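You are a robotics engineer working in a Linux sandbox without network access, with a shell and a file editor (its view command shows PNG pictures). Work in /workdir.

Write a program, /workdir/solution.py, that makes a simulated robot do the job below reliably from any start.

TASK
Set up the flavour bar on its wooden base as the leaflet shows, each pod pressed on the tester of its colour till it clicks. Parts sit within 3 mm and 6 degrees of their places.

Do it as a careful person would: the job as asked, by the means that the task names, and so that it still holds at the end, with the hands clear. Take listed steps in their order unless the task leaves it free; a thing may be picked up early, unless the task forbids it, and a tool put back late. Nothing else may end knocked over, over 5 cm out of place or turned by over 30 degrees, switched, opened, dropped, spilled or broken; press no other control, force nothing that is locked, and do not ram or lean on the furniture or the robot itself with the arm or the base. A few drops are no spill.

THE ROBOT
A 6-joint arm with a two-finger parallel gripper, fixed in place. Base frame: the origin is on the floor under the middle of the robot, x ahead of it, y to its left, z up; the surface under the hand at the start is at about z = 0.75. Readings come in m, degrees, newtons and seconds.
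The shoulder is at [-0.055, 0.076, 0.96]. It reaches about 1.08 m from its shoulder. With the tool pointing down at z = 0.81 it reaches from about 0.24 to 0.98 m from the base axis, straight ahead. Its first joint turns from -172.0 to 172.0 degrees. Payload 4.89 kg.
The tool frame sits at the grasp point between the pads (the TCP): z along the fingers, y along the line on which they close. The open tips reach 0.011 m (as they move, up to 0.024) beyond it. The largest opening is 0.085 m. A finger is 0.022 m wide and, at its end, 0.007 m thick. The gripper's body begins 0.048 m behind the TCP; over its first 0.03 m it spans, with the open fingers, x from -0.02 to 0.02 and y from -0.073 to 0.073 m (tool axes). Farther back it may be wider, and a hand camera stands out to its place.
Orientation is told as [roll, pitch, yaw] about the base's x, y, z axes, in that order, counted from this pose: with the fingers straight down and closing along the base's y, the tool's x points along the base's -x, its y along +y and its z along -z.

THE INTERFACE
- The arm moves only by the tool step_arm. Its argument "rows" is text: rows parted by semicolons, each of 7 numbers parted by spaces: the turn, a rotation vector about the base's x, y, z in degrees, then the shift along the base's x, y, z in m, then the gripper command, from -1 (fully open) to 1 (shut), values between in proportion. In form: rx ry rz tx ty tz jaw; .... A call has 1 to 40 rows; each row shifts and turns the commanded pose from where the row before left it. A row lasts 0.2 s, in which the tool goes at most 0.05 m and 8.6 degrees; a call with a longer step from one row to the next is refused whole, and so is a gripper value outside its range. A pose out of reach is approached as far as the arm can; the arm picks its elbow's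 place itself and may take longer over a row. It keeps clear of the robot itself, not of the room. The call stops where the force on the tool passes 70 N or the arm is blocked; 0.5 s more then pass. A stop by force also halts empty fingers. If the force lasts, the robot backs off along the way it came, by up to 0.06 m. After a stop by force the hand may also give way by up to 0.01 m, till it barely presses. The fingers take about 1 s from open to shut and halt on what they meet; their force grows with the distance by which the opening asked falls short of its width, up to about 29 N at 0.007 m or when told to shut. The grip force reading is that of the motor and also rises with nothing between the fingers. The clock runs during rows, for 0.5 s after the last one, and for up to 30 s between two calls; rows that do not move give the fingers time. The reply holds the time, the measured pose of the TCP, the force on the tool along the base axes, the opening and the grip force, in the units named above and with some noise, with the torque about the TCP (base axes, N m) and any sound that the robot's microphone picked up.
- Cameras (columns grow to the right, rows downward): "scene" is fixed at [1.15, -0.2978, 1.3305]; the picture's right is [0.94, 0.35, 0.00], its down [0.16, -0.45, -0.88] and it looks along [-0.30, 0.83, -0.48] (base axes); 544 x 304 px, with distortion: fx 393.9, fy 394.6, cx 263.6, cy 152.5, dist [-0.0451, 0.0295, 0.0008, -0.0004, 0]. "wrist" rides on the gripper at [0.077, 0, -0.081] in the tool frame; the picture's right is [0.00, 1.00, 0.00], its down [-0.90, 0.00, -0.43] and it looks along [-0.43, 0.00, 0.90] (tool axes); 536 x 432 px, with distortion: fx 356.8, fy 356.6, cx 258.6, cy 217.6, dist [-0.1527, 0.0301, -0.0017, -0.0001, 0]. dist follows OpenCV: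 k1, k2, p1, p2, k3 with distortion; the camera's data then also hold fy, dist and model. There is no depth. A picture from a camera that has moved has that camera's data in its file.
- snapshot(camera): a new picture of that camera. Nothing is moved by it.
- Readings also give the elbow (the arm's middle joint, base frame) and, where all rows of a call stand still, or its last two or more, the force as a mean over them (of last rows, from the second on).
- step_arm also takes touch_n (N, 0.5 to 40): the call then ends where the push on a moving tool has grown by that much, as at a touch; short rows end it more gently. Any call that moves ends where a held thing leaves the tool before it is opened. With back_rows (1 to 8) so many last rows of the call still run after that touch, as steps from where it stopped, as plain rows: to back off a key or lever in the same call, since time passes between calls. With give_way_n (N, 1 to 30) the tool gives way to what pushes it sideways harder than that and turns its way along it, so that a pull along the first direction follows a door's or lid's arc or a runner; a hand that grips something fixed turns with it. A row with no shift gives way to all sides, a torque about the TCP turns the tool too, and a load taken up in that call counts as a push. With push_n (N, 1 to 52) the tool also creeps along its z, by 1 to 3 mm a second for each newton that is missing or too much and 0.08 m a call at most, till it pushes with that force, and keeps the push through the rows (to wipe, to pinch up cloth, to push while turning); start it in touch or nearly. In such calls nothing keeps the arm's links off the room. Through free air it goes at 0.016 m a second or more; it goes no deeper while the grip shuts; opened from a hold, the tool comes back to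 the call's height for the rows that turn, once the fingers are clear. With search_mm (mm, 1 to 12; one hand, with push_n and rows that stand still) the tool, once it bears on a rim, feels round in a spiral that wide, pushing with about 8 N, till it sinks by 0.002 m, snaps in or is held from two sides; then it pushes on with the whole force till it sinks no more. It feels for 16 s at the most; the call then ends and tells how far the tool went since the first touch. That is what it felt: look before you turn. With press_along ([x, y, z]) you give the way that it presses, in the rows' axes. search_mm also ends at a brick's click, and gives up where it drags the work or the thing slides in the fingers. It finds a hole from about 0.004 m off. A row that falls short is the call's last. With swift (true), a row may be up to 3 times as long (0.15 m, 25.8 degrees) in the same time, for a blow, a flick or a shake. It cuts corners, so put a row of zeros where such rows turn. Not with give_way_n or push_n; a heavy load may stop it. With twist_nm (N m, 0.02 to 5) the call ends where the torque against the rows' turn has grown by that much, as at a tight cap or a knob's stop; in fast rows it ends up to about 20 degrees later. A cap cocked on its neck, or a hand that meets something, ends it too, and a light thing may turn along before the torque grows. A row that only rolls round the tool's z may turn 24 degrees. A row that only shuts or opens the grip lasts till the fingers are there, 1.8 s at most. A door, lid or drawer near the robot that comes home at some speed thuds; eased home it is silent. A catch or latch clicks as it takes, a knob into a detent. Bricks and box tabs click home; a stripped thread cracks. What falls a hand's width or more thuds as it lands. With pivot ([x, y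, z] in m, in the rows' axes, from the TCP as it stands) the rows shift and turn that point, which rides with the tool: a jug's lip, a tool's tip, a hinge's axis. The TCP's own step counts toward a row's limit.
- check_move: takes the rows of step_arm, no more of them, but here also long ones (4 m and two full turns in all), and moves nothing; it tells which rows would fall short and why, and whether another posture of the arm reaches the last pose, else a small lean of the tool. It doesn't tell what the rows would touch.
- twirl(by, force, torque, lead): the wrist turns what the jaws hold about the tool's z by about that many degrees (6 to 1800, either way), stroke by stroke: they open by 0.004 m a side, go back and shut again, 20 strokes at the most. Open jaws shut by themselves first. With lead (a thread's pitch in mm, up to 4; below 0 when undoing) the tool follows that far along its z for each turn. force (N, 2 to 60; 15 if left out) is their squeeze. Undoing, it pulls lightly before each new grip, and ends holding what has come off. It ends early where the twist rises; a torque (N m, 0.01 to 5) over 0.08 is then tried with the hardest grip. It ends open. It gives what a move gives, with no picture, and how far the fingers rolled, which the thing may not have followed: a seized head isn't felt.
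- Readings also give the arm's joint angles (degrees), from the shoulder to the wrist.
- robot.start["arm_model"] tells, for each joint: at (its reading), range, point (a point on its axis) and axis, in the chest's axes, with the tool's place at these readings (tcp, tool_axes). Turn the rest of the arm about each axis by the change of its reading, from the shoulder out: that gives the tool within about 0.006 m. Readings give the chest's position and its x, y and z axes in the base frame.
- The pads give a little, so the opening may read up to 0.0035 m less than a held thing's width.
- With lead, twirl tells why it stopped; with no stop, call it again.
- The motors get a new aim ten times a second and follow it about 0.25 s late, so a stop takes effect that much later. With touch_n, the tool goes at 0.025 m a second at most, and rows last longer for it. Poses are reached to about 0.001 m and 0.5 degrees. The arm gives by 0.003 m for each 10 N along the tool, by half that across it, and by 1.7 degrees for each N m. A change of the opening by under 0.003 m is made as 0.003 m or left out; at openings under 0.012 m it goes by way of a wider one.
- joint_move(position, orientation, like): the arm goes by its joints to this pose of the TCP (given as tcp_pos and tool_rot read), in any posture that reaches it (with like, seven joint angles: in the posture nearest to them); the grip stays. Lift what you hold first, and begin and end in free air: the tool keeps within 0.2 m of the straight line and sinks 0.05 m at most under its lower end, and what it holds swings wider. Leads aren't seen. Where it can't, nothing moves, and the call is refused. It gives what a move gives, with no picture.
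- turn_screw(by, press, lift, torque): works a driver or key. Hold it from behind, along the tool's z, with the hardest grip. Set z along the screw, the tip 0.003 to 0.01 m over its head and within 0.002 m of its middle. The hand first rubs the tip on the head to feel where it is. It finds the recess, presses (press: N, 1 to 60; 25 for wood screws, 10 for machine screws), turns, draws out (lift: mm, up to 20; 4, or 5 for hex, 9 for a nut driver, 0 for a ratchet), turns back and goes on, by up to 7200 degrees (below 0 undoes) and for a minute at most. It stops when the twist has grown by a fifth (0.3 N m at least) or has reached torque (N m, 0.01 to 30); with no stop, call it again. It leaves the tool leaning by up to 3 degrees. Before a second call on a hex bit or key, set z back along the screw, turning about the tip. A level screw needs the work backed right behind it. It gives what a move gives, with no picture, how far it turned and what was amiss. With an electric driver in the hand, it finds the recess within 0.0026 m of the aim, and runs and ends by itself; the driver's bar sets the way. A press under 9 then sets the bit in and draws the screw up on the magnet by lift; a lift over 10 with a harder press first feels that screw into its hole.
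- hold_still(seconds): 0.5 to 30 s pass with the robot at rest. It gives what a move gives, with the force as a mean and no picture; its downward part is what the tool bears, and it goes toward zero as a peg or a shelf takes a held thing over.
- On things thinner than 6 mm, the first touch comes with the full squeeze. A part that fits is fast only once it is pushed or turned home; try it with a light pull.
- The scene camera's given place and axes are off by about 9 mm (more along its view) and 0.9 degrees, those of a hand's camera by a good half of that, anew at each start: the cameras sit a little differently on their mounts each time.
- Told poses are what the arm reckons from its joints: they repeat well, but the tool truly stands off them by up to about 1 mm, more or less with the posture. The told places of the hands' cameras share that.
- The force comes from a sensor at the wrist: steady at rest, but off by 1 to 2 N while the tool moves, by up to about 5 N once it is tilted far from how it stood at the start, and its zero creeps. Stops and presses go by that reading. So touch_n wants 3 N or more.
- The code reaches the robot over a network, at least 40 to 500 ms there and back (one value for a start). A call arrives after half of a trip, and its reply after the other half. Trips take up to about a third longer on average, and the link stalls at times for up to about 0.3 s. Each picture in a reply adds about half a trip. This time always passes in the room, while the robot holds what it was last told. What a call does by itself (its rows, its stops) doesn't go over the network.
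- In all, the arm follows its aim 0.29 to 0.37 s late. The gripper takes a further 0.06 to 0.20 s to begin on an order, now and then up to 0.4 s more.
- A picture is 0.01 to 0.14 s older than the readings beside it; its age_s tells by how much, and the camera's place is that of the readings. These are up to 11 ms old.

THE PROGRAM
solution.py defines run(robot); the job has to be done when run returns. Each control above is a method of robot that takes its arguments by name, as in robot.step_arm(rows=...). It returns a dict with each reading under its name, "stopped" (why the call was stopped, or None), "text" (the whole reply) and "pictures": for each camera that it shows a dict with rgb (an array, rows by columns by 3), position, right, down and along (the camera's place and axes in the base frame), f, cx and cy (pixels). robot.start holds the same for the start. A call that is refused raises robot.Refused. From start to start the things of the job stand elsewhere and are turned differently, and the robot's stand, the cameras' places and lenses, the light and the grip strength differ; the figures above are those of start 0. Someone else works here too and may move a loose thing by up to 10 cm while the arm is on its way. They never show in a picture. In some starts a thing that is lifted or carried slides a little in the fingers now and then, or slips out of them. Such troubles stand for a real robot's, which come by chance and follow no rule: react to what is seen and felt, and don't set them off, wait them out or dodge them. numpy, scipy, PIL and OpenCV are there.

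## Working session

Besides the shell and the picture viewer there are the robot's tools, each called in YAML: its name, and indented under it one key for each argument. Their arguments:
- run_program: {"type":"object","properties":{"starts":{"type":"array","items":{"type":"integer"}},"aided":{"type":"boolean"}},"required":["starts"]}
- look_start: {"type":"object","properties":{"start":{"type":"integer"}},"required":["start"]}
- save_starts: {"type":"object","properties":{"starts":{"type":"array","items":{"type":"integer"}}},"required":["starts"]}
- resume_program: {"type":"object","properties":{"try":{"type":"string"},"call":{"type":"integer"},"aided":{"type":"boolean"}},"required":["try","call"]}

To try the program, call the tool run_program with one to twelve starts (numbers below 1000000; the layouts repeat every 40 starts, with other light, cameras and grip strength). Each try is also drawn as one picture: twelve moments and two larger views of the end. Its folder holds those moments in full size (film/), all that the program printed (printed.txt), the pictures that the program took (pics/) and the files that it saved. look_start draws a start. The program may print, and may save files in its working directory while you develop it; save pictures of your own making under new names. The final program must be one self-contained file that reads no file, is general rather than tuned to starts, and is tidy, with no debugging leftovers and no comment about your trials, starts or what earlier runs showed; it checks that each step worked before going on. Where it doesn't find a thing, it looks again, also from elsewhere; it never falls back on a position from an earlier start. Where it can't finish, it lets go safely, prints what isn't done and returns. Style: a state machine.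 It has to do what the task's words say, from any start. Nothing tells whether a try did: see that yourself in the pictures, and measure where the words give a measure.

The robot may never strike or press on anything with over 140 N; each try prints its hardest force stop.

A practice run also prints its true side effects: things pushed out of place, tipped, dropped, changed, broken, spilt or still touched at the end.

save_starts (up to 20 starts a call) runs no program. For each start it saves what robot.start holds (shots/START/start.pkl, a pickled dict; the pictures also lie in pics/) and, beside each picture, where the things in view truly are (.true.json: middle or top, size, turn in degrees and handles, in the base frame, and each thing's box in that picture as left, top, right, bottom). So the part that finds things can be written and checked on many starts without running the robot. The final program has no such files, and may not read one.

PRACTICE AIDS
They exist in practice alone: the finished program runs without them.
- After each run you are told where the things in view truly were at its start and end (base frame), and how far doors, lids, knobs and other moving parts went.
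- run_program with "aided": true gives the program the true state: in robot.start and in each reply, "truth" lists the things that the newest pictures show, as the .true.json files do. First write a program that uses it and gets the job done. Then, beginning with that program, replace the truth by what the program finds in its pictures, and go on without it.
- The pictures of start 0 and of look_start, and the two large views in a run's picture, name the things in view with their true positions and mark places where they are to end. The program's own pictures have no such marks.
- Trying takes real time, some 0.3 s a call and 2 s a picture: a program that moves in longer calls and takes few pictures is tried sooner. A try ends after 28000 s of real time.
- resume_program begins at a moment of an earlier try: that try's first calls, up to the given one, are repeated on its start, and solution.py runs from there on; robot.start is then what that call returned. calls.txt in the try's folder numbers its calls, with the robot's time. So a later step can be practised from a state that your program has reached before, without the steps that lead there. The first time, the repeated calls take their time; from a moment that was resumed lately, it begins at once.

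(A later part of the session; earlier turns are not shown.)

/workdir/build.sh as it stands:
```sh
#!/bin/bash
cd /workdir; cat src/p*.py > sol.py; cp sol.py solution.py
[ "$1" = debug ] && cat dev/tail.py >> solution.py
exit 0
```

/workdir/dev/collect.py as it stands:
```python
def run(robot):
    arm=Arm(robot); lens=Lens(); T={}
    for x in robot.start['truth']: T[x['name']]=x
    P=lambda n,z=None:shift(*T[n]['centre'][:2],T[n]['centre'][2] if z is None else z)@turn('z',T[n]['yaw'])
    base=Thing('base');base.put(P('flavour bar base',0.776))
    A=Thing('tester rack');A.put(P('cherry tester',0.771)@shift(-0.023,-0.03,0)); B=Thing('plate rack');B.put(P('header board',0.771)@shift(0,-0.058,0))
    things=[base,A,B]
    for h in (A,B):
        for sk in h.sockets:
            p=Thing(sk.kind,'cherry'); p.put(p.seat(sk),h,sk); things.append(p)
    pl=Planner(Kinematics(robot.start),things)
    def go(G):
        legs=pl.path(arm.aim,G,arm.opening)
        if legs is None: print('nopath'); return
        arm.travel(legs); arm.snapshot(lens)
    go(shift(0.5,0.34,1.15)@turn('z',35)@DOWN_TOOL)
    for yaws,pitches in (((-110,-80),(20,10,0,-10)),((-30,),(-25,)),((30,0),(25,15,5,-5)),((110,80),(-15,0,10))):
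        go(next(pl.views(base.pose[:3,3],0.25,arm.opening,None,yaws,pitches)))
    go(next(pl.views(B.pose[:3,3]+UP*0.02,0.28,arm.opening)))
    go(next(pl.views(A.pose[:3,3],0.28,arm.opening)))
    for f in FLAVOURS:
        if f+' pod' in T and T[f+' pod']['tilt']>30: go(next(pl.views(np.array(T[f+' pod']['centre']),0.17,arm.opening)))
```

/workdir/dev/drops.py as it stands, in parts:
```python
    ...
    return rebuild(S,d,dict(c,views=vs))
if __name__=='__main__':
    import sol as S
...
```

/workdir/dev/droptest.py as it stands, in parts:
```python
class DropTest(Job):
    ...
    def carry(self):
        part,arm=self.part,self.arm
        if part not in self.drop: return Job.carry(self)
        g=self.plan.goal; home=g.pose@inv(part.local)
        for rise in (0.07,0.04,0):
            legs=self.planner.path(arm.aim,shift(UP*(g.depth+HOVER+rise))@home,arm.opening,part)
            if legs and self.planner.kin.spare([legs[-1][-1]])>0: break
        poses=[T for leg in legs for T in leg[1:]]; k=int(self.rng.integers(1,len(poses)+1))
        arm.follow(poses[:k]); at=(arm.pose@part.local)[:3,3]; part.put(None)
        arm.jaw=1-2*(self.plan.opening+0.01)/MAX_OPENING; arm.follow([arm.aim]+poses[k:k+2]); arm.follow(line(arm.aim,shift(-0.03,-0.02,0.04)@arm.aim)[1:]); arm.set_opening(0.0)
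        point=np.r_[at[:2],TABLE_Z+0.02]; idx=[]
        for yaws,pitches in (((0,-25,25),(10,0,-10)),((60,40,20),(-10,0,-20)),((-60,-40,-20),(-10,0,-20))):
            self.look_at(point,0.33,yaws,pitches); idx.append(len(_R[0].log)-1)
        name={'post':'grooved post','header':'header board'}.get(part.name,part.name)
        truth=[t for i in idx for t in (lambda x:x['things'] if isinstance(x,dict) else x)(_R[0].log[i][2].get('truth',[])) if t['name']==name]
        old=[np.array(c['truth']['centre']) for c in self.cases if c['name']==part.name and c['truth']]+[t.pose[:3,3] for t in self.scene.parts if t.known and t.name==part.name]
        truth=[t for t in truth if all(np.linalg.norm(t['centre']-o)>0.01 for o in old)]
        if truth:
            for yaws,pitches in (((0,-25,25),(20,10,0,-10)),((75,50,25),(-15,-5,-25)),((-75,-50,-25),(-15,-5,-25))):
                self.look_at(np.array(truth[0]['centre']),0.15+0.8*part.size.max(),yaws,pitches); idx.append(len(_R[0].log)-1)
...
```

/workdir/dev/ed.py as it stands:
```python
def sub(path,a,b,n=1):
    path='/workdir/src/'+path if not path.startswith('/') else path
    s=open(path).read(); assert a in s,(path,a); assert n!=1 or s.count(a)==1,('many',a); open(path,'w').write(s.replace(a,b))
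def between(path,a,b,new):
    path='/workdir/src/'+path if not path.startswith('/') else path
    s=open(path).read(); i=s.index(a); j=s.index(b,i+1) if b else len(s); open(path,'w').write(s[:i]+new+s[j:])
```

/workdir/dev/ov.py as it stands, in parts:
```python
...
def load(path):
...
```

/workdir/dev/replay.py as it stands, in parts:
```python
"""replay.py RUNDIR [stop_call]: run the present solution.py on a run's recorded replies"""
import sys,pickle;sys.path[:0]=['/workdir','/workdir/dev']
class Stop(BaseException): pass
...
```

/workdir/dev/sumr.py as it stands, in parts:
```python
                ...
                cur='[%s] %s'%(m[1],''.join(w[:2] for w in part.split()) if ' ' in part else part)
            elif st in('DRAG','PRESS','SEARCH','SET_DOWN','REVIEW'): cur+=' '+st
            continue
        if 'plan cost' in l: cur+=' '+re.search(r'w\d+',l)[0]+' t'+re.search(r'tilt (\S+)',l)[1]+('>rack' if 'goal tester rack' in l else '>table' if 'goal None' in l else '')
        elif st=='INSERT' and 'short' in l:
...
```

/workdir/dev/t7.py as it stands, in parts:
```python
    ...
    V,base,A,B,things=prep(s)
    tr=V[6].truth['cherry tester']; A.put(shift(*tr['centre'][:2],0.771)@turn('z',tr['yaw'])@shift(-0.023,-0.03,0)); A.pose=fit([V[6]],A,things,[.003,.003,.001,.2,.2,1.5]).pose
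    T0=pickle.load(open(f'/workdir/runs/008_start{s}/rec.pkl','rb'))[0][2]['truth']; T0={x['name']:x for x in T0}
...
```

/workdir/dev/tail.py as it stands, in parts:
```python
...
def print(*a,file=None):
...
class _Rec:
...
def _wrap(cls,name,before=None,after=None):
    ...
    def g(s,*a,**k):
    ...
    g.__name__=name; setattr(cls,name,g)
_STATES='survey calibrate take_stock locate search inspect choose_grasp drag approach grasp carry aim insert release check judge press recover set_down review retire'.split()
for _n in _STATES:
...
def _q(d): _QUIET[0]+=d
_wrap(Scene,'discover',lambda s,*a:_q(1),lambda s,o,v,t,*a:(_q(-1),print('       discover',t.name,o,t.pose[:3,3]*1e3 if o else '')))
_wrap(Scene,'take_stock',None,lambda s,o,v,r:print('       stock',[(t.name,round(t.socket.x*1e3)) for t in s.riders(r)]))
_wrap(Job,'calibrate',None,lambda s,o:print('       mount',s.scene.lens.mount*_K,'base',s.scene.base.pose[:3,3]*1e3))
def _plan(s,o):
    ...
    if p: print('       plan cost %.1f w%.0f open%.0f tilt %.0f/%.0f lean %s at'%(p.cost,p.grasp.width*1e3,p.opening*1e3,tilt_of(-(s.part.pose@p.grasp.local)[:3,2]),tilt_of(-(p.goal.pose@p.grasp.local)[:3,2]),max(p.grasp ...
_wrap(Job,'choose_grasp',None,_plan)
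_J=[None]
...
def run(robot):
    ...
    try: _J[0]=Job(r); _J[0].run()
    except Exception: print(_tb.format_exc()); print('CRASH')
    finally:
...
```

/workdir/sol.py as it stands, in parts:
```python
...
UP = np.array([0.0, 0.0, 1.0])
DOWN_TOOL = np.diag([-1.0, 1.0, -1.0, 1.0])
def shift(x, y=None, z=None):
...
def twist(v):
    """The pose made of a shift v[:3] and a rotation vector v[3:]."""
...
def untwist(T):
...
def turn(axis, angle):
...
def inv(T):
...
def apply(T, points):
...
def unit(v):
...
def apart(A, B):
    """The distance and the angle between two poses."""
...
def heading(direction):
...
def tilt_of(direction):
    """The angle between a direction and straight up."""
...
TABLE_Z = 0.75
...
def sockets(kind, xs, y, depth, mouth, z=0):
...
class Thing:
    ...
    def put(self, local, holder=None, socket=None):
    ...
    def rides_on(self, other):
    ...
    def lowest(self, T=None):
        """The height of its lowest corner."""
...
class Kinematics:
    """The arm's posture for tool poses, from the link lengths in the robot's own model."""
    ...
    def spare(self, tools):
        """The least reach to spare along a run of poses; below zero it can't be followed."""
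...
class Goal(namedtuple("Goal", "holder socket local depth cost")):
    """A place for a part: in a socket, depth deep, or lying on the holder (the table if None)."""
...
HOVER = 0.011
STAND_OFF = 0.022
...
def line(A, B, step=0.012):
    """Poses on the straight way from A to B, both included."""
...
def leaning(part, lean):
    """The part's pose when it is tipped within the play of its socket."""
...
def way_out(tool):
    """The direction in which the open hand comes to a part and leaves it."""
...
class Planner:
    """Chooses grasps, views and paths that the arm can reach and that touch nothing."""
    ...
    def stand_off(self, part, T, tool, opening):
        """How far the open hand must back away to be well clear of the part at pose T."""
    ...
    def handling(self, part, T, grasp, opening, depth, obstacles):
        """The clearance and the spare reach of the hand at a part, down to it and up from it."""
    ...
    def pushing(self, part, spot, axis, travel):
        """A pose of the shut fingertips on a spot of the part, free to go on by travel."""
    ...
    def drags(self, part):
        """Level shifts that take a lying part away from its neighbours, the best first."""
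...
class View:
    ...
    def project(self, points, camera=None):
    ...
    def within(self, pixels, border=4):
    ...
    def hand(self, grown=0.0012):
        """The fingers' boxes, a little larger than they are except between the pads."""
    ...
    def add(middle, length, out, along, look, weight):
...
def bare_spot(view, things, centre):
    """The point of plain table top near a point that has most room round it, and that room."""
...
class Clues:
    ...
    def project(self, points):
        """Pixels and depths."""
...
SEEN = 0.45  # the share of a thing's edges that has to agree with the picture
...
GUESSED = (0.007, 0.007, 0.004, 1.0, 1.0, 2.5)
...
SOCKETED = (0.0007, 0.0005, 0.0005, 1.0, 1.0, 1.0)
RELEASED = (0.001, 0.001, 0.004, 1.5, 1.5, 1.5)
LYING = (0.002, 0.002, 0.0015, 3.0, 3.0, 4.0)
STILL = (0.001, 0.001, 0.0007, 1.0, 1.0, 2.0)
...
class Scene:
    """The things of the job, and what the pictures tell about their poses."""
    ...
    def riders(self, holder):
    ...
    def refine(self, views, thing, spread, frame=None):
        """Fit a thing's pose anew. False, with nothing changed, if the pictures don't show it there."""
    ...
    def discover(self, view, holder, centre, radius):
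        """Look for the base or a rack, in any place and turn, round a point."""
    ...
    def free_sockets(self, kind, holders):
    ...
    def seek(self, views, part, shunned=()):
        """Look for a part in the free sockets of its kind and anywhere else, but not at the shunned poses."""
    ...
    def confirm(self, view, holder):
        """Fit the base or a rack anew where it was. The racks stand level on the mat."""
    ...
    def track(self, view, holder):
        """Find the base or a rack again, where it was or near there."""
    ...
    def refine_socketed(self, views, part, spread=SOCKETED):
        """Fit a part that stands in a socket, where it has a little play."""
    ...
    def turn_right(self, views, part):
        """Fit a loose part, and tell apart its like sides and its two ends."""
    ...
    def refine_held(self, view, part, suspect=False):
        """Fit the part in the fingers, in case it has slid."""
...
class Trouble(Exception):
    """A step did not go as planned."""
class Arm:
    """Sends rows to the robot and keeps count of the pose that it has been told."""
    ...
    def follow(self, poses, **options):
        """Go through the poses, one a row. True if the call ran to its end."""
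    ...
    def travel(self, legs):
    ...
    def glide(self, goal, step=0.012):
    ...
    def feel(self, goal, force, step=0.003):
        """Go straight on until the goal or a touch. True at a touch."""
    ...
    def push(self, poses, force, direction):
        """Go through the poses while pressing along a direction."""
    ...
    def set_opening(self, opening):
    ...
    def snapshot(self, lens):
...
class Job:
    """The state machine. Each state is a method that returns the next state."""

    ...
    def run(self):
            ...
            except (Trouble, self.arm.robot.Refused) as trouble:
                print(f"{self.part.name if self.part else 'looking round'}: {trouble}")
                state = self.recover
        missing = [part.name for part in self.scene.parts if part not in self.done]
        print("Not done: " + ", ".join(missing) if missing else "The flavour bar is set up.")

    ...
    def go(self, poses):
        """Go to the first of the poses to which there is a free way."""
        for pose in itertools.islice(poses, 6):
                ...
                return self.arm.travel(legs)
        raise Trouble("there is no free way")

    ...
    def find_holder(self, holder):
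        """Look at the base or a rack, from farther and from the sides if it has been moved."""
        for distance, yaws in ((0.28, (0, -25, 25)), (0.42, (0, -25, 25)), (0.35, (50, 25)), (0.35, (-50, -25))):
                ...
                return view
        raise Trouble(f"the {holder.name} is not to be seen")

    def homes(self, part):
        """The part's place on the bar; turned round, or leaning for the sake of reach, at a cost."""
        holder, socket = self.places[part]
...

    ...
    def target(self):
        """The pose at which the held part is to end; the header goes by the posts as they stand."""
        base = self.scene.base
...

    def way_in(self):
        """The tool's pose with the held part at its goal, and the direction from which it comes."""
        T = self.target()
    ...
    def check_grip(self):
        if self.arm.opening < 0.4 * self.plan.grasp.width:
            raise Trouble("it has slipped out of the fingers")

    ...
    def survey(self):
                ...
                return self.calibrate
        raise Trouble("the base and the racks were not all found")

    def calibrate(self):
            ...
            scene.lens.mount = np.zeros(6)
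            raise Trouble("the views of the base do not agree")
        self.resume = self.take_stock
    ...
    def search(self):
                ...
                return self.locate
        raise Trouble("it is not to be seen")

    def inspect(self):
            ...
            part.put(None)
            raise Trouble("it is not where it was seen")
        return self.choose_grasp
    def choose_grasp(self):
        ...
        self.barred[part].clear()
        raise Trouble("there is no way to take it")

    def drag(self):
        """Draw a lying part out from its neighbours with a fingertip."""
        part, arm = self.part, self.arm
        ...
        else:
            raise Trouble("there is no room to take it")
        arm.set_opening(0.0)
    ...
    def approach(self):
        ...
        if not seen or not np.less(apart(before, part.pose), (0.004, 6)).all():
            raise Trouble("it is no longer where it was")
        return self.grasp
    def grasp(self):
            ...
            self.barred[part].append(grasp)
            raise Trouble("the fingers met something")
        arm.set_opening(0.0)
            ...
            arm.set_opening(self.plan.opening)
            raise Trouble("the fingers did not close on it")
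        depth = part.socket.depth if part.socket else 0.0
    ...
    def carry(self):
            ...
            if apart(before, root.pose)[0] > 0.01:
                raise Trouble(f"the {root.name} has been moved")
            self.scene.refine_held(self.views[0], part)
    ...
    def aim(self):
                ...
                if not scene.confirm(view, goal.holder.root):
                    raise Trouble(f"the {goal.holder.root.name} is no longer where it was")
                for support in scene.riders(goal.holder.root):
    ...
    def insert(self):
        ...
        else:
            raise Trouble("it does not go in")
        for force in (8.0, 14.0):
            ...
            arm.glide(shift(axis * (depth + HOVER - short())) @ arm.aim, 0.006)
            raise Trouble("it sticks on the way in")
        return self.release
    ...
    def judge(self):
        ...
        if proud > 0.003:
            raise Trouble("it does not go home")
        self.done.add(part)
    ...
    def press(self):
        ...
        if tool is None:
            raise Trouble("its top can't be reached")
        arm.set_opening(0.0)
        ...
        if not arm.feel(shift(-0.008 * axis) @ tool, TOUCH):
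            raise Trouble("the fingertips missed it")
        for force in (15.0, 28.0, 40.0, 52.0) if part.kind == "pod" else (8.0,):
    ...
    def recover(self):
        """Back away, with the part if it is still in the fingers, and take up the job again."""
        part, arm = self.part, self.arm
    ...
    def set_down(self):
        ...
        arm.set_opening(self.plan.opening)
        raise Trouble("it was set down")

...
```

View /workdir/v/a.png

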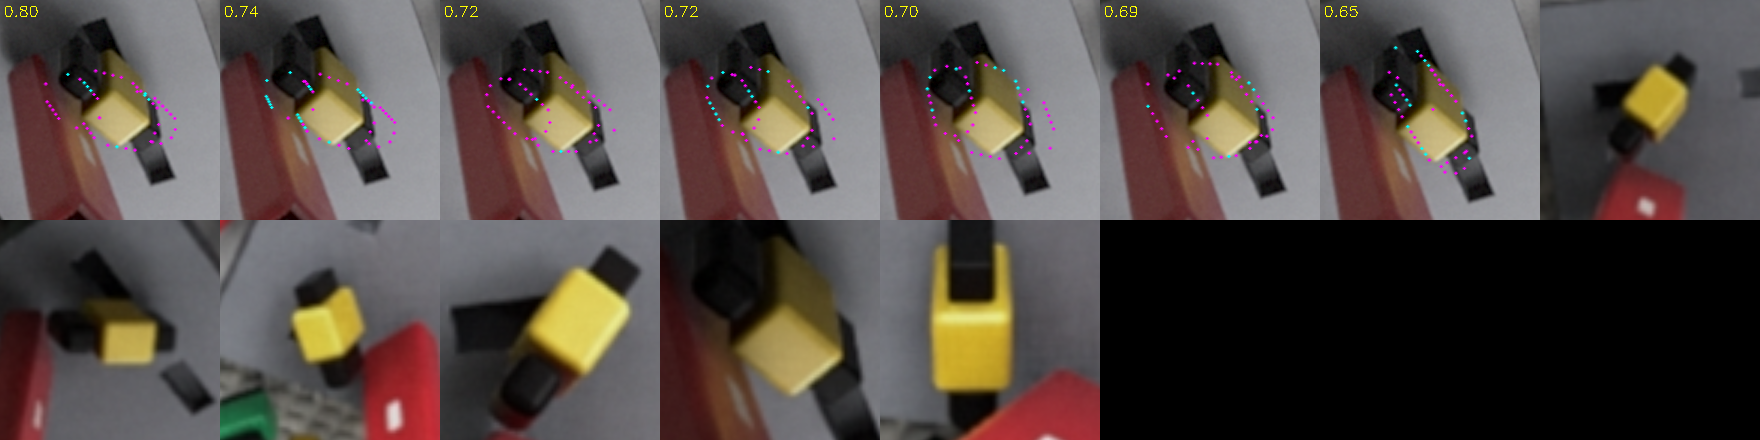

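```bash
cd /workdir && cat > src/p6_job.py <<'EOF'
# ------------------------------------------------------------------ the job

ORDER = ("plate", "tester", "pod", "post", "header")
MOST_TRIES = 9
MOST_SECONDS = 3000
SURVEY_BEARINGS = (35, 15, 55, -10, 80, -40)
CALIBRATION_VIEWS = (((-110, -80, -50), (0, 10, -10)), ((-30, 0), (-25, -15)),
                     ((30, 0), (25, 15, 5, -5)), ((110, 80, 50), (-15, 0, 10)))  # yaws, pitches
AROUND = (((0, -25, 25), (10, 0, -10)), ((60, 40, 20), (-10, 0, -20)), ((-60, -40, -20), (-10, 0, -20)))
PROBES = np.array([(0, 0), (1, 0), (-1, 0), (0, 1), (0, -1), (2, 0), (-2, 0),
                   (1, 1), (-1, 1), (1, -1), (-1, -1)]) * (0.0015, 0.0012)
TOUCH = 4.0
RACK_STOP, TABLE_STOP = 5.0, 9.0  # what it costs to put a part down on the way and take it anew


class Job:
    """The state machine. Each state is a method that returns the next state."""

    def __init__(self, robot):
        self.arm, self.scene = Arm(robot), Scene()
        self.planner = Planner(Kinematics(robot.start), self.scene.things)
        base, parts = self.scene.base, self.scene.parts
        self.places = {}
        for kind in ORDER:
            seats = ([(t, t.sockets[0]) for t in parts if t.kind == "tester"] if kind == "pod"
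                     else [(base, s) for s in base.sockets if s.kind == kind])
            self.places.update(zip([p for p in parts if p.kind == kind], seats))
        self.done, self.clicked = set(), set()
        self.tries, self.presses, self.drags = Counter(), Counter(), Counter()
        self.barred, self.shunned = ({part: [] for part in parts} for _ in range(2))
        self.last_seen, self.felt = {}, {}
        self.part = self.plan = self.goal = self.origin = self.views = None
        self.resume = self.survey
        self.reviews = self.misses = 0

    def run(self):
        state = self.survey
        while state is not None:
            try:
                state = state()
            except (Trouble, self.arm.robot.Refused) as trouble:
                print(f"{self.part.name if self.part else 'looking round'}: {trouble}")
                state = None if state == self.retire else self.recover
        missing = [part.name for part in self.scene.parts if part not in self.done]
        print("Not done: " + ", ".join(missing) if missing else "The flavour bar is set up.")

    # ---- helpers

    @property
    def held(self):
        return self.part if self.part is not None and self.part.holder is self.scene.hand else None

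    def at_home(self, part):
        return (part.holder, part.socket) == self.places[part]

    def lose(self, part):
        """Forget a part's pose, and that of what it carries, but not where to look first."""
        for thing in [t for t in self.scene.parts if t.known and t.rides_on(part)][::-1]:
            self.last_seen[thing] = thing.pose[:3, 3]
            self.done.discard(thing)
            thing.put(None)

    def look(self):
        self.scene.hand.put(self.arm.pose)
        return self.arm.snapshot(self.scene.lens)

    def go(self, poses):
        """Go to the first of the poses to which there is a free way."""
        for pose in itertools.islice(poses, 6):
            legs = self.planner.path(self.arm.aim, pose, self.arm.opening, self.held)
            if legs is not None:
                return self.arm.travel(legs)
        raise Trouble("there is no free way")

    def look_at(self, point, distance, yaws=(0, -25, 25), pitches=(10, 0, -10, -20, -30, -40)):
        wanted = self.planner.views(point, distance, self.arm.opening, self.held, yaws, pitches)
        others = self.planner.views(point, distance, self.arm.opening, self.held, (0, -40, 40), range(10, -60, -10))
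        self.go(itertools.chain(itertools.islice(wanted, 3), others))
        return self.look()

    def find_holder(self, holder):
        """Look at the base or a rack, from farther and from the sides if it has been moved."""
        for distance, yaws in ((0.28, (0, -25, 25)), (0.42, (0, -25, 25)), (0.35, (50, 25)), (0.35, (-50, -25))):
            view = self.look_at(holder.pose[:3, 3], distance, yaws)
            if self.scene.track(view, holder):
                return view
        raise Trouble(f"the {holder.name} is not to be seen")

    def find_room(self):
        """A bare spot of the table in front of the base."""
        centre = self.scene.base.pose[:3, 3] * (1, 1, 0)
        centre = centre - 0.24 * unit(centre) + UP * TABLE_Z
        for yaws, pitches in AROUND:
            spot, room = bare_spot(self.look_at(centre, 0.4, yaws, pitches), self.scene.things, centre)
            if room > min(self.part.size.max() / 2 + 0.03, 0.08):
                return spot
        raise Trouble("there is no room on the table")

    def homes(self, part):
        """The part's place on the bar; turned round, or leaning for the sake of reach, at a cost."""
        holder, socket = self.places[part]
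        seat = part.seat(socket)
        goals = []
        for flip in (0, 180):
            cost = 0.0 if not flip or part.kind in ("pod", "post") else 3.0
            goals.append(Goal(holder, socket, seat @ turn("z", flip), socket.depth, cost))
            if part.kind == "header":
                depth = 0.016
                foot = shift(0, 0, depth / 2 - part.size[2] / 2)
                goals += [Goal(holder, socket, seat @ shift(0, 0, socket.depth - depth) @ foot @ turn("x", lean)
                               @ inv(foot) @ turn("z", flip), depth, cost + 2.0) for lean in (-3, 3)]
        return goals

    def rack_stops(self, part):
        """The free sockets of the racks in which a loose part can be stood, to be taken from above."""
        free = self.scene.free_sockets(part.kind, self.scene.racks) if part.socket is None else []
        return [Goal(rack, socket, part.seat(socket) @ turn("z", flip), socket.depth, RACK_STOP)
                for rack, socket in free for flip in (0, 180)]

    def table_stops(self, part, spot):
        """Ways to lay a part on a spot of the table with its top toward the robot."""
        sides = [(0, 0.0), (180, 0.0)] + [(90, 1.0), (-90, 1.0)] * bool(part.size[1] > 0.01)
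        goals = []
        for (side, cost), yaw in itertools.product(sides, (0, -30, 30, -60, 60)):
            R = turn("z", heading(spot) + yaw - 90) @ turn("x", 90) @ turn("z", side)
            T = shift(spot - UP * part.lowest(R)) @ R
            goals.append(Goal(None, None, T, 0.0, TABLE_STOP + cost + abs(yaw) / 40))
        return goals

    def target(self):
        """The pose at which the held part is to end; the header goes by the posts as they stand."""
        base = self.scene.base
        posts = sorted((t for t in self.scene.riders(base) if t.kind == "post"), key=lambda t: t.socket.x)
        if self.part.kind != "header" or self.goal.holder is not base:
            return self.goal.pose
        left, right = (apply(t.local, UP * t.size[2] / 2) for t in posts)
        mouth = shift(self.goal.socket.x, self.goal.socket.y, self.goal.socket.z)
        return base.pose @ shift((left + right) / 2) @ turn("z", heading(right - left)) @ inv(mouth) @ self.goal.local

    def way_in(self):
        """The tool's pose with the held part at its goal, and the direction from which it comes."""
        T = self.target()
        return T @ inv(self.part.local), T[:3, 2] if self.goal.socket else UP

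    def short(self):
        """How far the held part still is from its goal."""
        home, axis = self.way_in()
        return axis @ (self.arm.pose[:3, 3] - home[:3, 3])

    @property
    def slipped(self):
        return self.arm.opening < 0.4 * self.plan.grasp.width

    def check_grip(self):
        if self.slipped:
            raise Trouble("it has slipped out of the fingers")

    # ---- states: looking round

    def survey(self):
        holders = [self.scene.base] + self.scene.racks
        for bearing in SURVEY_BEARINGS:
            point = apply(turn("z", bearing), (0.8, 0, TABLE_Z))
            view = self.look_at(point, 0.48 + 0.04 * (self.tries[None] % 3))
            for holder in holders:
                if not holder.known:
                    self.scene.discover(view, holder, point, 0.42)
            if all(holder.known for holder in holders):
                self.resume = self.calibrate
                return self.calibrate
        raise Trouble("the base and the racks were not all found")

    def calibrate(self):
        scene, base = self.scene, self.scene.base
        views, poses = [], []
        for distance, yaws, pitches in [(0.4, (0, -25, 25), (10, 0, -10))] + [(0.24, *v) for v in CALIBRATION_VIEWS]:
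            view = self.look_at(base.pose[:3, 3], distance + 0.01 * self.tries[None], yaws, pitches)
            if not scene.refine([view], base, GUESSED) and not scene.discover(view, base, base.pose[:2, 3], 0.13):
                base.put(None)
                self.resume = self.survey
                raise Trouble("the base is not where it was seen")
            views.append(view)
            poses.append(base.pose)
        poses = calibrate(views, poses, base, scene.things)
        if max(apart(T, base.pose)[0] for T in poses) > 0.002:
            scene.lens.mount = np.zeros(6)
            base.pose = poses[-1]
            raise Trouble("the views of the base do not agree")
        self.resume = self.take_stock
        return self.take_stock

    def take_stock(self):
        for rack in self.scene.racks:
            try:
                self.scene.take_stock(self.find_holder(rack), rack)
            except Trouble:
                rack.put(None)
                self.resume = self.survey
                raise
        self.resume = self.next_part
        return self.next_part

    # ---- states: finding a part

    def next_part(self):
        def ready(part):
            if part.kind == "header":
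                return all(p in self.done for p in self.scene.parts if p.kind == "post")
            return part.kind != "pod" or self.places[part][0] in self.done

        left = [p for p in self.scene.parts if p not in self.done and self.tries[p] < MOST_TRIES and ready(p)]
        self.part = min(left, key=lambda p: (ORDER.index(p.kind), self.tries[p] // 3, p.socket is None), default=None)
        if self.arm.reply["clock"] > MOST_SECONDS:
            return self.retire
        if self.part is None:
            return self.review
        return self.locate if self.part.socket else self.inspect if self.part.known else self.search

    def locate(self):
        """Make sure of a part that should stand in a socket."""
        part = self.part
        view = self.find_holder(part.root)
        for closer in AROUND[1:] + (None,):
            if self.scene.refine_socketed([view], part, RELEASED if self.at_home(part) else SOCKETED):
                return self.judge if self.at_home(part) else self.choose_grasp
            if closer:
                view = self.look_at(part.pose[:3, 3], 0.18 + part.size.max(), *closer)
        self.lose(part)
        raise Trouble("it is not in its socket")

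    def search(self):
        """Look round from three sides: where the part was last, then round the racks and the base."""
        part, scene = self.part, self.scene
        points = [holder.pose[:3, 3] for holder in scene.racks + [scene.base]]
        points = [self.last_seen[part]] * (part in self.last_seen) + points
        wider = 0.04 * (self.tries[part] % 3)
        for point in points:
            point = np.r_[point[:2], TABLE_Z + 0.4 * part.size[2]]
            views = [self.look_at(point, 0.31 + wider + 0.4 * part.size.max(), *side) for side in AROUND]
            for holder in scene.racks + [scene.base]:
                scene.confirm(max(views, key=lambda v: v.within(v.project(holder.pose[:3, 3]), 60)), holder)
            for other in scene.parts:
                if not other.known and other.kind == part.kind:
                    scene.seek(views, other, self.shunned[other])
            if part.known:
                return self.inspect if part.socket is None else self.judge if self.at_home(part) else self.choose_grasp
        self.shunned[part].clear()
        self.tries[part] += 2
        raise Trouble("it is not to be seen")

    def inspect(self):
        """Measure a loose part from near by."""
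        part, before = self.part, self.part.pose
        centre, distance = before[:3, 3], 0.14 + part.size.max()
        views = [self.look_at(centre, distance, (25, 0), (20, 10, 0, -10)),
                 self.look_at(centre, distance, (-50, -25), (-10, -20))]
        if self.scene.turn_right(views, part).score < SEEN + 0.05:
            self.shunned[part].append(before)
            self.lose(part)
            raise Trouble("it is not where it was seen")
        return self.choose_grasp

    # ---- states: taking a part

    def choose_grasp(self):
        part = self.part
        self.plan = self.planner.plan(part, self.homes(part) + self.rack_stops(part), self.barred[part])
        if part.socket is None and (self.plan is None or self.plan.cost > TABLE_STOP + 3):
            return self.choose_stop
        if self.plan is None:
            self.barred[part].clear()
            raise Trouble("there is no way to take it")
        return self.approach

    def choose_stop(self):
        """A loose part can't be stood up as it lies: plan to lay it better first."""
        part = self.part
        spot = self.find_room()
        if np.linalg.norm(part.pose[:2, 3] - spot[:2]) > 0.03 or self.plan is None:
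            self.plan = self.planner.plan(part, self.table_stops(part, spot), self.barred[part]) or self.plan
        return self.drag if self.plan is None else self.approach

    def drag(self):
        """Draw a lying part out from its neighbours with a fingertip."""
        part, arm = self.part, self.arm
        top = part.pose @ shift(part.boxes[0].centre)
        vertical = abs(top[2, :3]).argmax()
        spot = top[:3, 3] + UP * part.boxes[0].size[vertical] / 2
        self.barred[part].clear()
        ways = [(move, self.planner.pushing(part, spot, UP, move)) for move in self.planner.drags(part)]
        ways = [way for way in ways if way[1] is not None]
        if not ways or vertical == 2:
            raise Trouble("there is no room to take it")
        move, tool = ways[3 * self.drags[part] % len(ways)]
        self.drags[part] += 1
        arm.set_opening(0.0)
        self.go([shift(UP * STAND_OFF) @ tool])
        if not self.scene.refine([self.look()], part, LYING):
            raise Trouble("it is not where it was seen")
        arm.feel(shift(UP * -0.006) @ tool, TOUCH)
        arm.push([arm.aim] * 4 + line(arm.aim, shift(move) @ arm.aim, 0.003), 5.0, -UP)
        arm.glide(shift(UP * STAND_OFF) @ arm.aim)
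        self.tries[part] += 1
        self.lose(part)
        return self.next_part

    def approach(self):
        part, plan, scene = self.part, self.plan, self.scene
        before = part.pose
        tool = leaning(part, plan.grasp.lean) @ plan.grasp.local
        self.arm.set_opening(plan.opening)
        self.go([shift(way_out(tool) * self.planner.stand_off(part, before, tool, plan.opening)) @ tool])
        views = [self.look()]
        if part.socket is not None:
            seen = scene.confirm(views[0], part.root) and scene.refine_socketed(views, part)
        else:
            seen = scene.refine(views, part, STILL, shift(before[:3, 3]))
        if not seen and part.socket is None:
            self.barred[part].append(plan.grasp)
            self.lose(part)
        if not seen or not np.less(apart(before, part.pose), (0.004, 6)).all():
            raise Trouble("it is no longer where it was")
        return self.grasp

    def grasp(self):
        part, grasp, arm = self.part, self.plan.grasp, self.arm
        tool = leaning(part, grasp.lean) @ grasp.local
        out = way_out(tool)
        arm.glide(shift(out * (out @ (arm.aim[:3, 3] - tool[:3, 3]) - STAND_OFF / 2)) @ tool)
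        if arm.feel(tool, 5.0) and apart(arm.pose, tool)[0] > 0.0035:
            self.barred[part].append(grasp)
            raise Trouble("the fingers met something")
        arm.set_opening(0.0)
        if not max(0.0015, grasp.width - 0.0036) < arm.opening < grasp.width + 0.002:
            self.barred[part].append(grasp)
            if part.socket is None and self.slipped:
                self.shunned[part].append(part.pose)
                self.lose(part)
            arm.set_opening(self.plan.opening)
            raise Trouble("the fingers did not close on it")
        depth = part.socket.depth if part.socket else 0.0
        axis = (tool @ inv(grasp.local))[:3, 2] if part.socket else UP
        self.origin = Goal(part.holder, part.socket, part.local, depth, 20.0)
        self.misses = self.presses[part] = 0
        self.felt.pop(part, None)
        self.shunned[part].clear()
        short = untwist(inv(arm.aim) @ tool) * (1, 0, 1, 0, 1, 0)
        self.scene.hand.put(arm.aim)
        part.put(twist(short) @ inv(grasp.local), self.scene.hand)
        arm.glide(shift(axis * (depth + HOVER + 0.004)) @ arm.aim, 0.006)
        return self.carry

    # ---- states: setting a part

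    def carry(self):
        part, planner = self.part, self.planner
        self.check_grip()
        goals = [self.origin]
        if self.misses < 3:
            goals = [self.plan.goal] + self.homes(part) + goals
        grasp = self.plan.grasp._replace(local=inv(part.local))
        obstacles = planner.obstacles([part])
        self.goal = next((g for g in goals if planner.handling(
            part, g.pose, grasp, self.plan.opening, g.depth, obstacles)[0] > -0.001), self.origin)
        self.views = []
        if self.goal.holder is not None:
            home, axis = self.way_in()
            inward = -unit(np.r_[home[:2, 3], 0])
            lookouts = [shift(axis * (self.goal.depth + HOVER + rise) + inward * back) @ home
                        for rise, back in ((0.07, 0), (0.07, 0.03), (0.04, 0.02), (0.05, 0.06), (0.02, 0.03), (0, 0))]
            self.go(T for T in lookouts if planner.kin.spare([T]) > 0.001)
            self.check_grip()
            self.views = [self.look()]
            root = self.goal.holder.root
            before = root.pose
            self.scene.refine_held(self.views[0], part, self.misses > 0)
            if not self.scene.confirm(self.views[0], root):
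                self.find_holder(root)
            if apart(before, root.pose)[0] > 0.01:
                raise Trouble(f"the {root.name} has been moved")
        return self.aim

    def aim(self):
        part, goal, scene = self.part, self.goal, self.scene
        for _ in range(4):
            home, axis = self.way_in()
            self.go([shift(axis * (goal.depth + HOVER)) @ home])
            self.check_grip()
            view = self.look()
            scene.refine_held(view, part, self.misses > 0)
            if goal.holder is not None:
                if not scene.confirm(view, goal.holder.root) and self.misses == 0:
                    raise Trouble(f"the {goal.holder.root.name} is no longer where it was")
                for support in scene.riders(goal.holder.root):
                    if support is goal.holder or (support.kind, part.kind) == ("post", "header"):
                        scene.refine_socketed(self.views + [view], support)
            if np.less(apart(home, self.way_in()[0]), (0.002, 1.5)).all():
                break
        return self.lay if goal.socket is None else self.insert

    def lay(self):
        self.arm.feel(shift(-0.008 * UP) @ self.way_in()[0], TOUCH)
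        self.check_grip()
        return self.release

    def insert(self):
        """Feel the part into its socket; where it meets the rim, try a little to each side."""
        arm, depth = self.arm, self.goal.depth
        home, axis = self.way_in()
        across = unit(home[:3, 1] - axis * (axis @ home[:3, 1]))
        beyond = 0.006 if depth >= self.goal.socket.depth else 0.0
        rim, clear = depth, depth + HOVER - 0.003
        arm.heard = ""
        for a, b in PROBES:
            aside = a * np.cross(across, axis) + b * across
            arm.glide(shift(aside + axis * clear) @ home)
            end = shift(aside - axis * beyond) @ home
            touched = arm.feel(end, TOUCH)
            self.check_grip()
            if self.short() < rim - min(0.0035, 0.4 * depth):
                break
            rim, clear = max(depth, self.short() - 0.001), self.short() + 0.005
            arm.glide(shift(axis * 0.005) @ arm.aim)
        else:
            raise Trouble("it does not go in")
        for force in (8.0, 14.0):
            if touched and self.short() > rim - depth + 0.003:
                touched = arm.feel(end, force)
        if self.short() > 0.005:
            self.scene.refine_held(self.look(), self.part, True)
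            astray = np.linalg.norm(np.cross(axis, (arm.pose @ self.part.local @ inv(self.target()))[:3, :3] @ axis))
            if self.short() > max(0.005, depth - 0.007) or astray > 0.06:
                arm.glide(shift(axis * (depth + HOVER - self.short())) @ arm.aim, 0.006)
                raise Trouble("it sticks on the way in")
        return self.release

    def release(self):
        part, goal, arm = self.part, self.goal, self.arm
        pose = arm.aim @ part.local
        arm.set_opening(self.plan.opening)
        part.put(goal.local if goal.socket else pose, goal.holder, goal.socket)
        if "snap" in arm.heard and self.at_home(part):
            self.clicked.add(part)
        away = self.planner.stand_off(part, pose, arm.aim, self.plan.opening)
        arm.glide(shift(way_out(arm.aim) * away) @ arm.aim, 0.008)
        if not self.at_home(part):
            self.tries[part] += 1
            self.barred[part].clear()
            return self.next_part
        return self.check

    def check(self):
        views = [self.look()]
        self.scene.confirm(views[0], self.scene.base)
        return self.judge if self.scene.refine_socketed(views, self.part, RELEASED) else self.locate

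    def judge(self):
        part = self.part
        proud = self.felt.get(part, part.local[2, 3] - part.seat(part.socket)[2, 3])
        silent = part.kind == "pod" and part not in self.clicked
        if (silent or proud > 0.002) and self.presses[part] < 2:
            return self.press
        if proud > 0.003:
            self.presses[part] = 0
            raise Trouble("it does not go home")
        self.done.add(part)
        return self.next_part

    def press(self):
        """Push the part home with the shut fingertips, a pod till it clicks, and feel how high it stands."""
        part, arm = self.part, self.arm
        self.presses[part] += 1
        axis = part.holder.pose[:3, 2]
        top = apply(part.pose, UP * part.size[2] / 2)
        proud = part.local[2, 3] - part.seat(part.socket)[2, 3]
        tool = self.planner.pushing(part, top, axis, -0.004 * axis)
        if tool is None:
            raise Trouble("its top can't be reached")
        arm.set_opening(0.0)
        self.go([shift(axis * STAND_OFF) @ tool])
        arm.heard = ""
        end = shift(-(0.008 + max(proud, 0)) * axis) @ tool
        if not arm.feel(end, TOUCH):
            raise Trouble("the fingertips missed it")
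        for force in (15.0, 28.0, 40.0, 52.0) if part.kind == "pod" else (8.0 * self.presses[part],):
            arm.push([arm.aim] * 8, force, -axis)
            if "snap" in arm.heard:
                self.clicked.add(part)
                break
        arm.glide(shift(axis * 0.016) @ arm.aim)
        arm.feel(end, TOUCH)
        self.felt[part] = proud + axis @ (arm.pose[:3, 3] - tool[:3, 3]) - 0.001
        arm.glide(shift(axis * STAND_OFF) @ tool)
        return self.check

    # ---- states: trouble and the end

    def recover(self):
        """Back away, with the part if it is still in the fingers, and take up the job again."""
        part, arm = self.part, self.arm
        self.tries[part] += 1
        self.misses += 1
        self.scene.hand.put(arm.pose)
        out = UP if self.held else way_out(arm.aim)
        for rise in (0.05, 0.03, 0.015):
            if self.planner.kin.spare([shift(out * rise) @ arm.aim]) > 0:
                arm.follow(line(arm.aim, shift(out * rise) @ arm.aim)[1:])
                break
        if self.held and self.slipped:
            self.lose(part)
            return self.search
        if self.held:
            return self.carry if self.misses < 6 else self.set_down
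        if part is None and self.tries[None] >= MOST_TRIES:
            return self.retire
        return self.resume

    def set_down(self):
        """Lower the part over bare table, or where it is if that fails, till it touches, and let go."""
        part, arm = self.part, self.arm
        if self.misses < 8:
            spot = self.find_room()
            self.go(shift(spot + UP * rise - T[:3, 3]) @ T for rise in (0.2, 0.26)
                    for T in (arm.aim, turn("z", heading(spot)) @ DOWN_TOOL))
        self.scene.hand.put(arm.pose)
        arm.feel(shift(UP * (TABLE_Z - part.lowest() - 0.01)) @ arm.aim, TOUCH)
        self.lose(part)
        arm.set_opening(self.plan.opening)
        raise Trouble("it was set down")

    def review(self):
        """Look over the whole bar once more, and go back to what is not seen in its place."""
        scene = self.scene
        self.reviews += 1
        self.find_holder(scene.base)
        centre = scene.base.pose[:3, 3] + UP * 0.06
        views = [self.look_at(centre, 0.3, yaws, (-20, -10, -30)) for yaws in ((45, 25), (-45, -25))]
        doubtful = {part for part in self.done
                    if not any(scene.refine_socketed([view], part, RELEASED) for view in views)}
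        if doubtful and self.reviews < 3:
            self.done -= doubtful
            return self.next_part
        return self.retire

    def retire(self):
        if self.scene.base.known:
            self.look_at(self.scene.base.pose[:3, 3], 0.4)


def run(robot):
    Job(robot).run()
EOF
python3 - <<'EOF'
import sys; sys.path.insert(0,'/workdir/dev')
from ed import *
T='/workdir/dev/tail.py'
sub(T,"choose_grasp drag approach grasp carry aim insert","choose_grasp choose_stop drag approach grasp carry aim lay insert")
sub(T,"_wrap(Scene,'take_stock'","""_wrap(Scene,'seek',lambda s,*a:_q(1),lambda s,o,v,t,*a:(_q(-1),print('       seek',t.name,o,*((t.pose[:3,3]*1e3,'up',t.pose[2,:3]*10,t.holder and t.holder.name) if o else ()))))
_wrap(Scene,'take_stock'""")
sub(T,"_wrap(Job,'choose_grasp',None,_plan)","_wrap(Job,'approach',lambda s:_plan(s,0))")
sub(T,"""    except Exception: print(_tb""","""    except Exception: print(_tb""")
S='/workdir/dev/sumr.py'
sub(S,"('DRAG','PRESS','SEARCH','SET_DOWN','REVIEW')","('DRAG','PRESS','SEARCH','SET_DOWN','REVIEW','CHOOSE_STOP')")
sub(S,"'>rack' if 'goal tester rack' in l","'>rack' if ' rack' in l")
EOF
cat > dev/plantest.py <<'EOF'
import sys;sys.path.insert(0,'/workdir')
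from sol import *
import json,pickle,time
class R:
    def __init__(s,n): s.start=pickle.load(open(f'/workdir/shots/{n}/start.pkl','rb'))
def world(s):
    j=Job(R(s)); sc=j.scene
    t=json.load(open(f'/workdir/shots/{s}/pics/000_scene.true.json'))['things']; T={x['name']:x for x in t}
    P=lambda n,z=None:shift(*T[n]['centre'][:2],T[n]['centre'][2] if z is None else z)@turn('z',T[n]['yaw'])
    A,B=sc.racks; sc.base.put(P('flavour bar base',0.776))
    A.put(P('cherry tester',0.771)@shift(-0.023,-0.03,0)); B.put(P('header board',0.771)@shift(0,-0.058,0))
    del sc.things[19:]
    def st(p,h,k): sk=[x for x in h.sockets if x.kind==p.kind][k]; p.put(p.seat(sk),h,sk)
    for k,p in enumerate(sc.parts):
        if p.kind=='plate': st(p,B,'mctv'.index(p.name[0]))
        elif p.kind=='tester': st(p,A,'vtcm'.index(p.name[0]))
        elif p.kind=='post': st(p,B,k-12)
        elif p.kind=='header': st(p,B,0)
        elif p.name in T:
            if T[p.name]['tilt']==0: st(p,A,int(round(apply(inv(A.pose),T[p.name]['centre'])[0]/0.046+1.5)))
            else: p.put(P(p.name)@turn('x',T[p.name]['tilt']))
    return j
def carry(j,p,out):
    pl=j.planner; sc=j.scene; j.part=p; c=sc.base.pose[:3,3]*(1,1,0); spot=c-0.24*unit(c)+UP*TABLE_Z; tag=''
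    for n in range(4):
        r=pl.plan(p,j.homes(p)+j.rack_stops(p))
        if p.socket is None and (r is None or r.cost>12) and (np.linalg.norm(p.pose[:2,3]-spot[:2])>0.03 or r is None): r=pl.plan(p,j.table_stops(p,spot)) or r
        if r is None:
            if p.socket is None:
                d=pl.drags(p); tag+='DRAG '
                if d: p.pose=shift(d[0])@p.pose; continue
            tag+='FAIL'; break
        T=leaning(p,r.grasp.lean); tool=T@r.grasp.local; d=p.socket.depth if p.socket else 0; G=r.goal.pose
        a=shift(T[:3,2]*(d+HOVER+0.004) if d else UP*0.015)@tool; sc.hand.put(a); p.put(inv(r.grasp.local),sc.hand)
        path=pl.path(a,shift((G[:3,2] if r.goal.socket else UP)*(r.goal.depth+HOVER))@G@r.grasp.local,r.grasp.width,p)
        p.put(r.goal.local,r.goal.holder,r.goal.socket); home=j.at_home(p)
        if r.cost>2.5 or path is None or not home or tag: tag+='%d/%d%s%s%s(%.0f) '%(tilt_of(-tool[:3,2]),tilt_of(-(G@r.grasp.local)[:3,2]),'' if home else 'R' if r.goal.socket else 'T','F' if home and r.goal.local[0,0]<0 and p.kind not in('pod','post') else '','NOPATH' if path is None else '',r.cost)
        if home: break
    else: tag+='LOOP'
    h,sk=j.places[p]; p.put(p.seat(sk),h,sk)
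    if tag: out.append(p.name[0]+p.kind[:3]+':'+tag)
if __name__=='__main__':
  for s in map(int,sys.argv[1:]):
    j=world(s); out=[]; t0=time.time()
    for p in sorted(j.scene.parts,key=lambda p:(ORDER.index(p.kind),p.socket is None)):
        if p.known: carry(j,p,out)
    print(s,'%.0fs'%(time.time()-t0),'|'.join(out),flush=True)
EOF
./build.sh; export OMP_NUM_THREADS=1; (python3 dev/plantest.py $(seq 0 19) > /tmp/a.txt 2>&1 &  python3 dev/plantest.py $(seq 20 39) > /tmp/b.txt 2>&1; wait); cat /tmp/a.txt /tmp/b.txt
```

```text
0 10s tpod:19/70(6) |mpod:11/0T(11) 19/70(6) |cpod:10/10T(10) 0/0T(9) 0/0T(9) 0/0T(9) LOOP|ppos:20/19(3) |hhea:25/25(4) 
1 10s tpod:3/0T(10) 0/0T(9) 0/0T(9) 0/0T(9) LOOP|cpod:0/0T(10) 10/80(6) 
2 5s tpod:0/0T(10) 19/70(6) |cpod:DRAG 54/35(4) 
3 16s tpod:44/45(5) |mpod:10/10T(12) 0/0T(9) 0/0T(9) 0/0T(9) LOOP|cpod:0/0T(10) 0/0T(9) 0/0T(9) 0/0T(9) LOOP
4 6s tpod:0/0T(11) 19/70(6) |mpod:DRAG 19/70(6) |cpod:0/0T(10) 19/70(6) 
5 9s tpod:19/70(6) |cpod:0/0T(10) 0/0T(9) 0/0T(9) 0/0T(9) LOOP
6 10s tpla:10/10F(3) |tpod:0/0T(10) 0/0T(9) 0/0T(9) 0/0T(9) LOOP|vpod:10/10T(11) 19/70(6) |cpod:10/10T(10) 19/70(6) |hhea:15/14F(5) 
7 4s cpla:0/0NOPATH(1) |mpod:DRAG 54/35(4) |vpod:19/70(6) 
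8 15s vpod:0/0T(10) 0/0T(9) 0/0T(9) 0/0T(9) LOOP|cpod:10/10T(11) 0/0T(9) 0/0T(9) 0/0T(9) LOOP|hhea:25/25(3) 
9 4s tpod:0/0T(10) 19/70(6) |vpod:19/70(6) |cpod:34/45(4) 
10 15s mpod:0/0T(10) 0/0T(9) 0/0T(9) 0/0T(9) LOOP|cpod:0/0T(10) 0/0T(9) 0/0T(9) 0/0T(9) LOOP
11 10s tpod:19/70(6) |mpod:0/0T(10) 0/0T(9) 0/0T(9) 0/0T(9) LOOP
12 5s tpod:42/45(5) |mpod:0/0T(10) 10/80(6) |cpod:29/70(6) 
13 19s mpod:44/45(5) |vpod:10/10T(12) 0/0T(9) 0/0T(9) 0/0T(9) LOOP|cpod:10/10T(13) 0/0T(9) 0/0T(9) 0/0T(9) LOOP
14 27s tpod:0/0T(10) 0/0T(9) 0/0T(9) 0/0T(9) LOOP|vpod:0/0T(10) 0/0T(9) 0/0T(9) 0/0T(9) LOOP|cpod:0/0T(10) 0/0T(9) 0/0T(9) 0/0T(9) LOOP
15 7s mpod:19/70(6) |vpod:1/10T(10) 19/70(6) |cpod:0/0T(10) 19/70(6) |hhea:25/25(3) 
16 25s tpod:0/0T(10) 0/0T(9) 0/0T(9) 0/0T(9) LOOP|mpod:0/0T(10) 0/0T(9) 0/0T(9) 0/0T(9) LOOP|cpod:0/0T(11) 0/0T(9) 0/0T(9) 0/0T(9) LOOP
17 7s mpod:19/19T(11) 10/10T(10) 10/10T(10) 10/10T(10) LOOP|cpod:29/70(6) 
18 18s tpod:0/0T(10) 0/0T(9) 0/0T(9) 0/0T(9) LOOP|mpod:3/0T(10) 0/0T(9) 0/0T(9) 0/0T(9) LOOP|cpod:0/0T(10) 19/70(6) 
19 5s tpod:10/10T(11) 19/70(6) |mpod:0/0T(10) 19/70(6) 
20 4s tpod:19/70(6) |vpod:19/70(6) |cpod:0/0T(10) 19/70(6) 
21 21s tpla:10/10F(4) |tpod:0/0T(10) 0/0T(9) 0/0T(9) 0/0T(9) LOOP|mpod:0/0T(10) 0/0T(9) 0/0T(9) 0/0T(9) LOOP|cpod:0/0T(9) 0/0T(9) 0/0T(9) 0/0T(9) LOOP|hhea:30/29(4) 
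22 4s tpod:0/0T(10) 19/70(6) |cpod:0/0T(11) 19/70(6) 
23 6s tpod:0/0T(10) 19/70(6) |mpod:0/0T(10) 19/70(6) |cpod:0/0T(10) 19/70(6) 
24 10s tpod:45/45(6) |vpod:10/10T(11) 0/0T(9) 0/0T(9) 0/0T(9) LOOP|cpod:3/0T(9) 10/80(6) 
25 10s tpla:10/10F(3) |mpla:10/10F(3) |vpla:4/0(3) |tpod:10/0T(11) 0/0T(9) 0/0T(9) 0/0T(9) LOOP|cpod:0/0T(10) 19/70(6) |hhea:35/35F(8) 
26 9s tpod:45/45(5) |mpod:10/10T(12) 0/0T(9) 0/0T(9) 0/0T(9) LOOP|cpod:47/45(5) 
27 5s tpod:0/0T(10) 19/70(6) |mpod:17/70(6) |cpod:19/70(6) 
28 4s tpod:1/10T(9) 19/70(6) 
29 12s tpod:45/45(5) |vpod:0/0T(10) 0/0T(9) 0/0T(9) 0/0T(9) LOOP|cpod:DRAG 10/10T(10) 0/0T(9) 0/0T(9) LOOP
30 22s tpod:10/10T(11) 0/0T(9) 0/0T(9) 0/0T(9) LOOP|vpod:0/0T(10) 0/0T(9) 0/0T(9) 0/0T(9) LOOP|cpod:0/0T(10) 0/0T(9) 0/0T(9) 0/0T(9) LOOP
31 18s vpla:4/0(3) |tpod:0/0T(10) 0/0T(9) 0/0T(9) 0/0T(9) LOOP|cpod:0/0T(12) 0/0T(9) 0/0T(9) 0/0T(9) LOOP|hhea:30/29F(6) 
32 24s tpod:DRAG 0/0T(10) 0/0T(9) 0/0T(9) LOOP|vpod:10/10T(13) 0/0T(9) 0/0T(9) 0/0T(9) LOOP|cpod:12/10T(10) 0/0T(9) 0/0T(9) 0/0T(9) LOOP
33 6s tpla:10/10F(3) |tpod:0/0T(10) 19/70(6) |mpod:19/70(6) |cpod:10/10T(10) 19/70(6) |hhea:10/10F(5) 
34 6s tpod:0/0T(10) 19/70(7) |cpod:10/10T(13) 19/70(6) 
35 13s tpod:0/0T(10) 10/80(6) |mpod:0/0T(10) 0/0T(9) 0/0T(9) 0/0T(9) LOOP|cpod:54/35(5) 
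36 6s mpod:0/0T(10) 19/70(6) |cpod:0/0T(10) 19/70(6) |hhea:10/10(4) 
37 6s mpod:0/0T(11) 19/70(6) |cpod:0/0T(10) 19/70(6) 
38 18s cpla:10/10F(4) |tpod:19/70(6) |vpod:DRAG 0/0T(9) 0/0T(9) 0/0T(9) LOOP|cpod:0/0T(10) 0/0T(9) 0/0T(9) 0/0T(9) LOOP
39 20s tpod:0/0T(9) 0/0T(9) 0/0T(9) 0/0T(9) LOOP|vpod:0/0T(10) 0/0T(9) 0/0T(9) 0/0T(9) LOOP|cpod:10/10T(11) 44/45(5) |hhea:45/45(8) 
```

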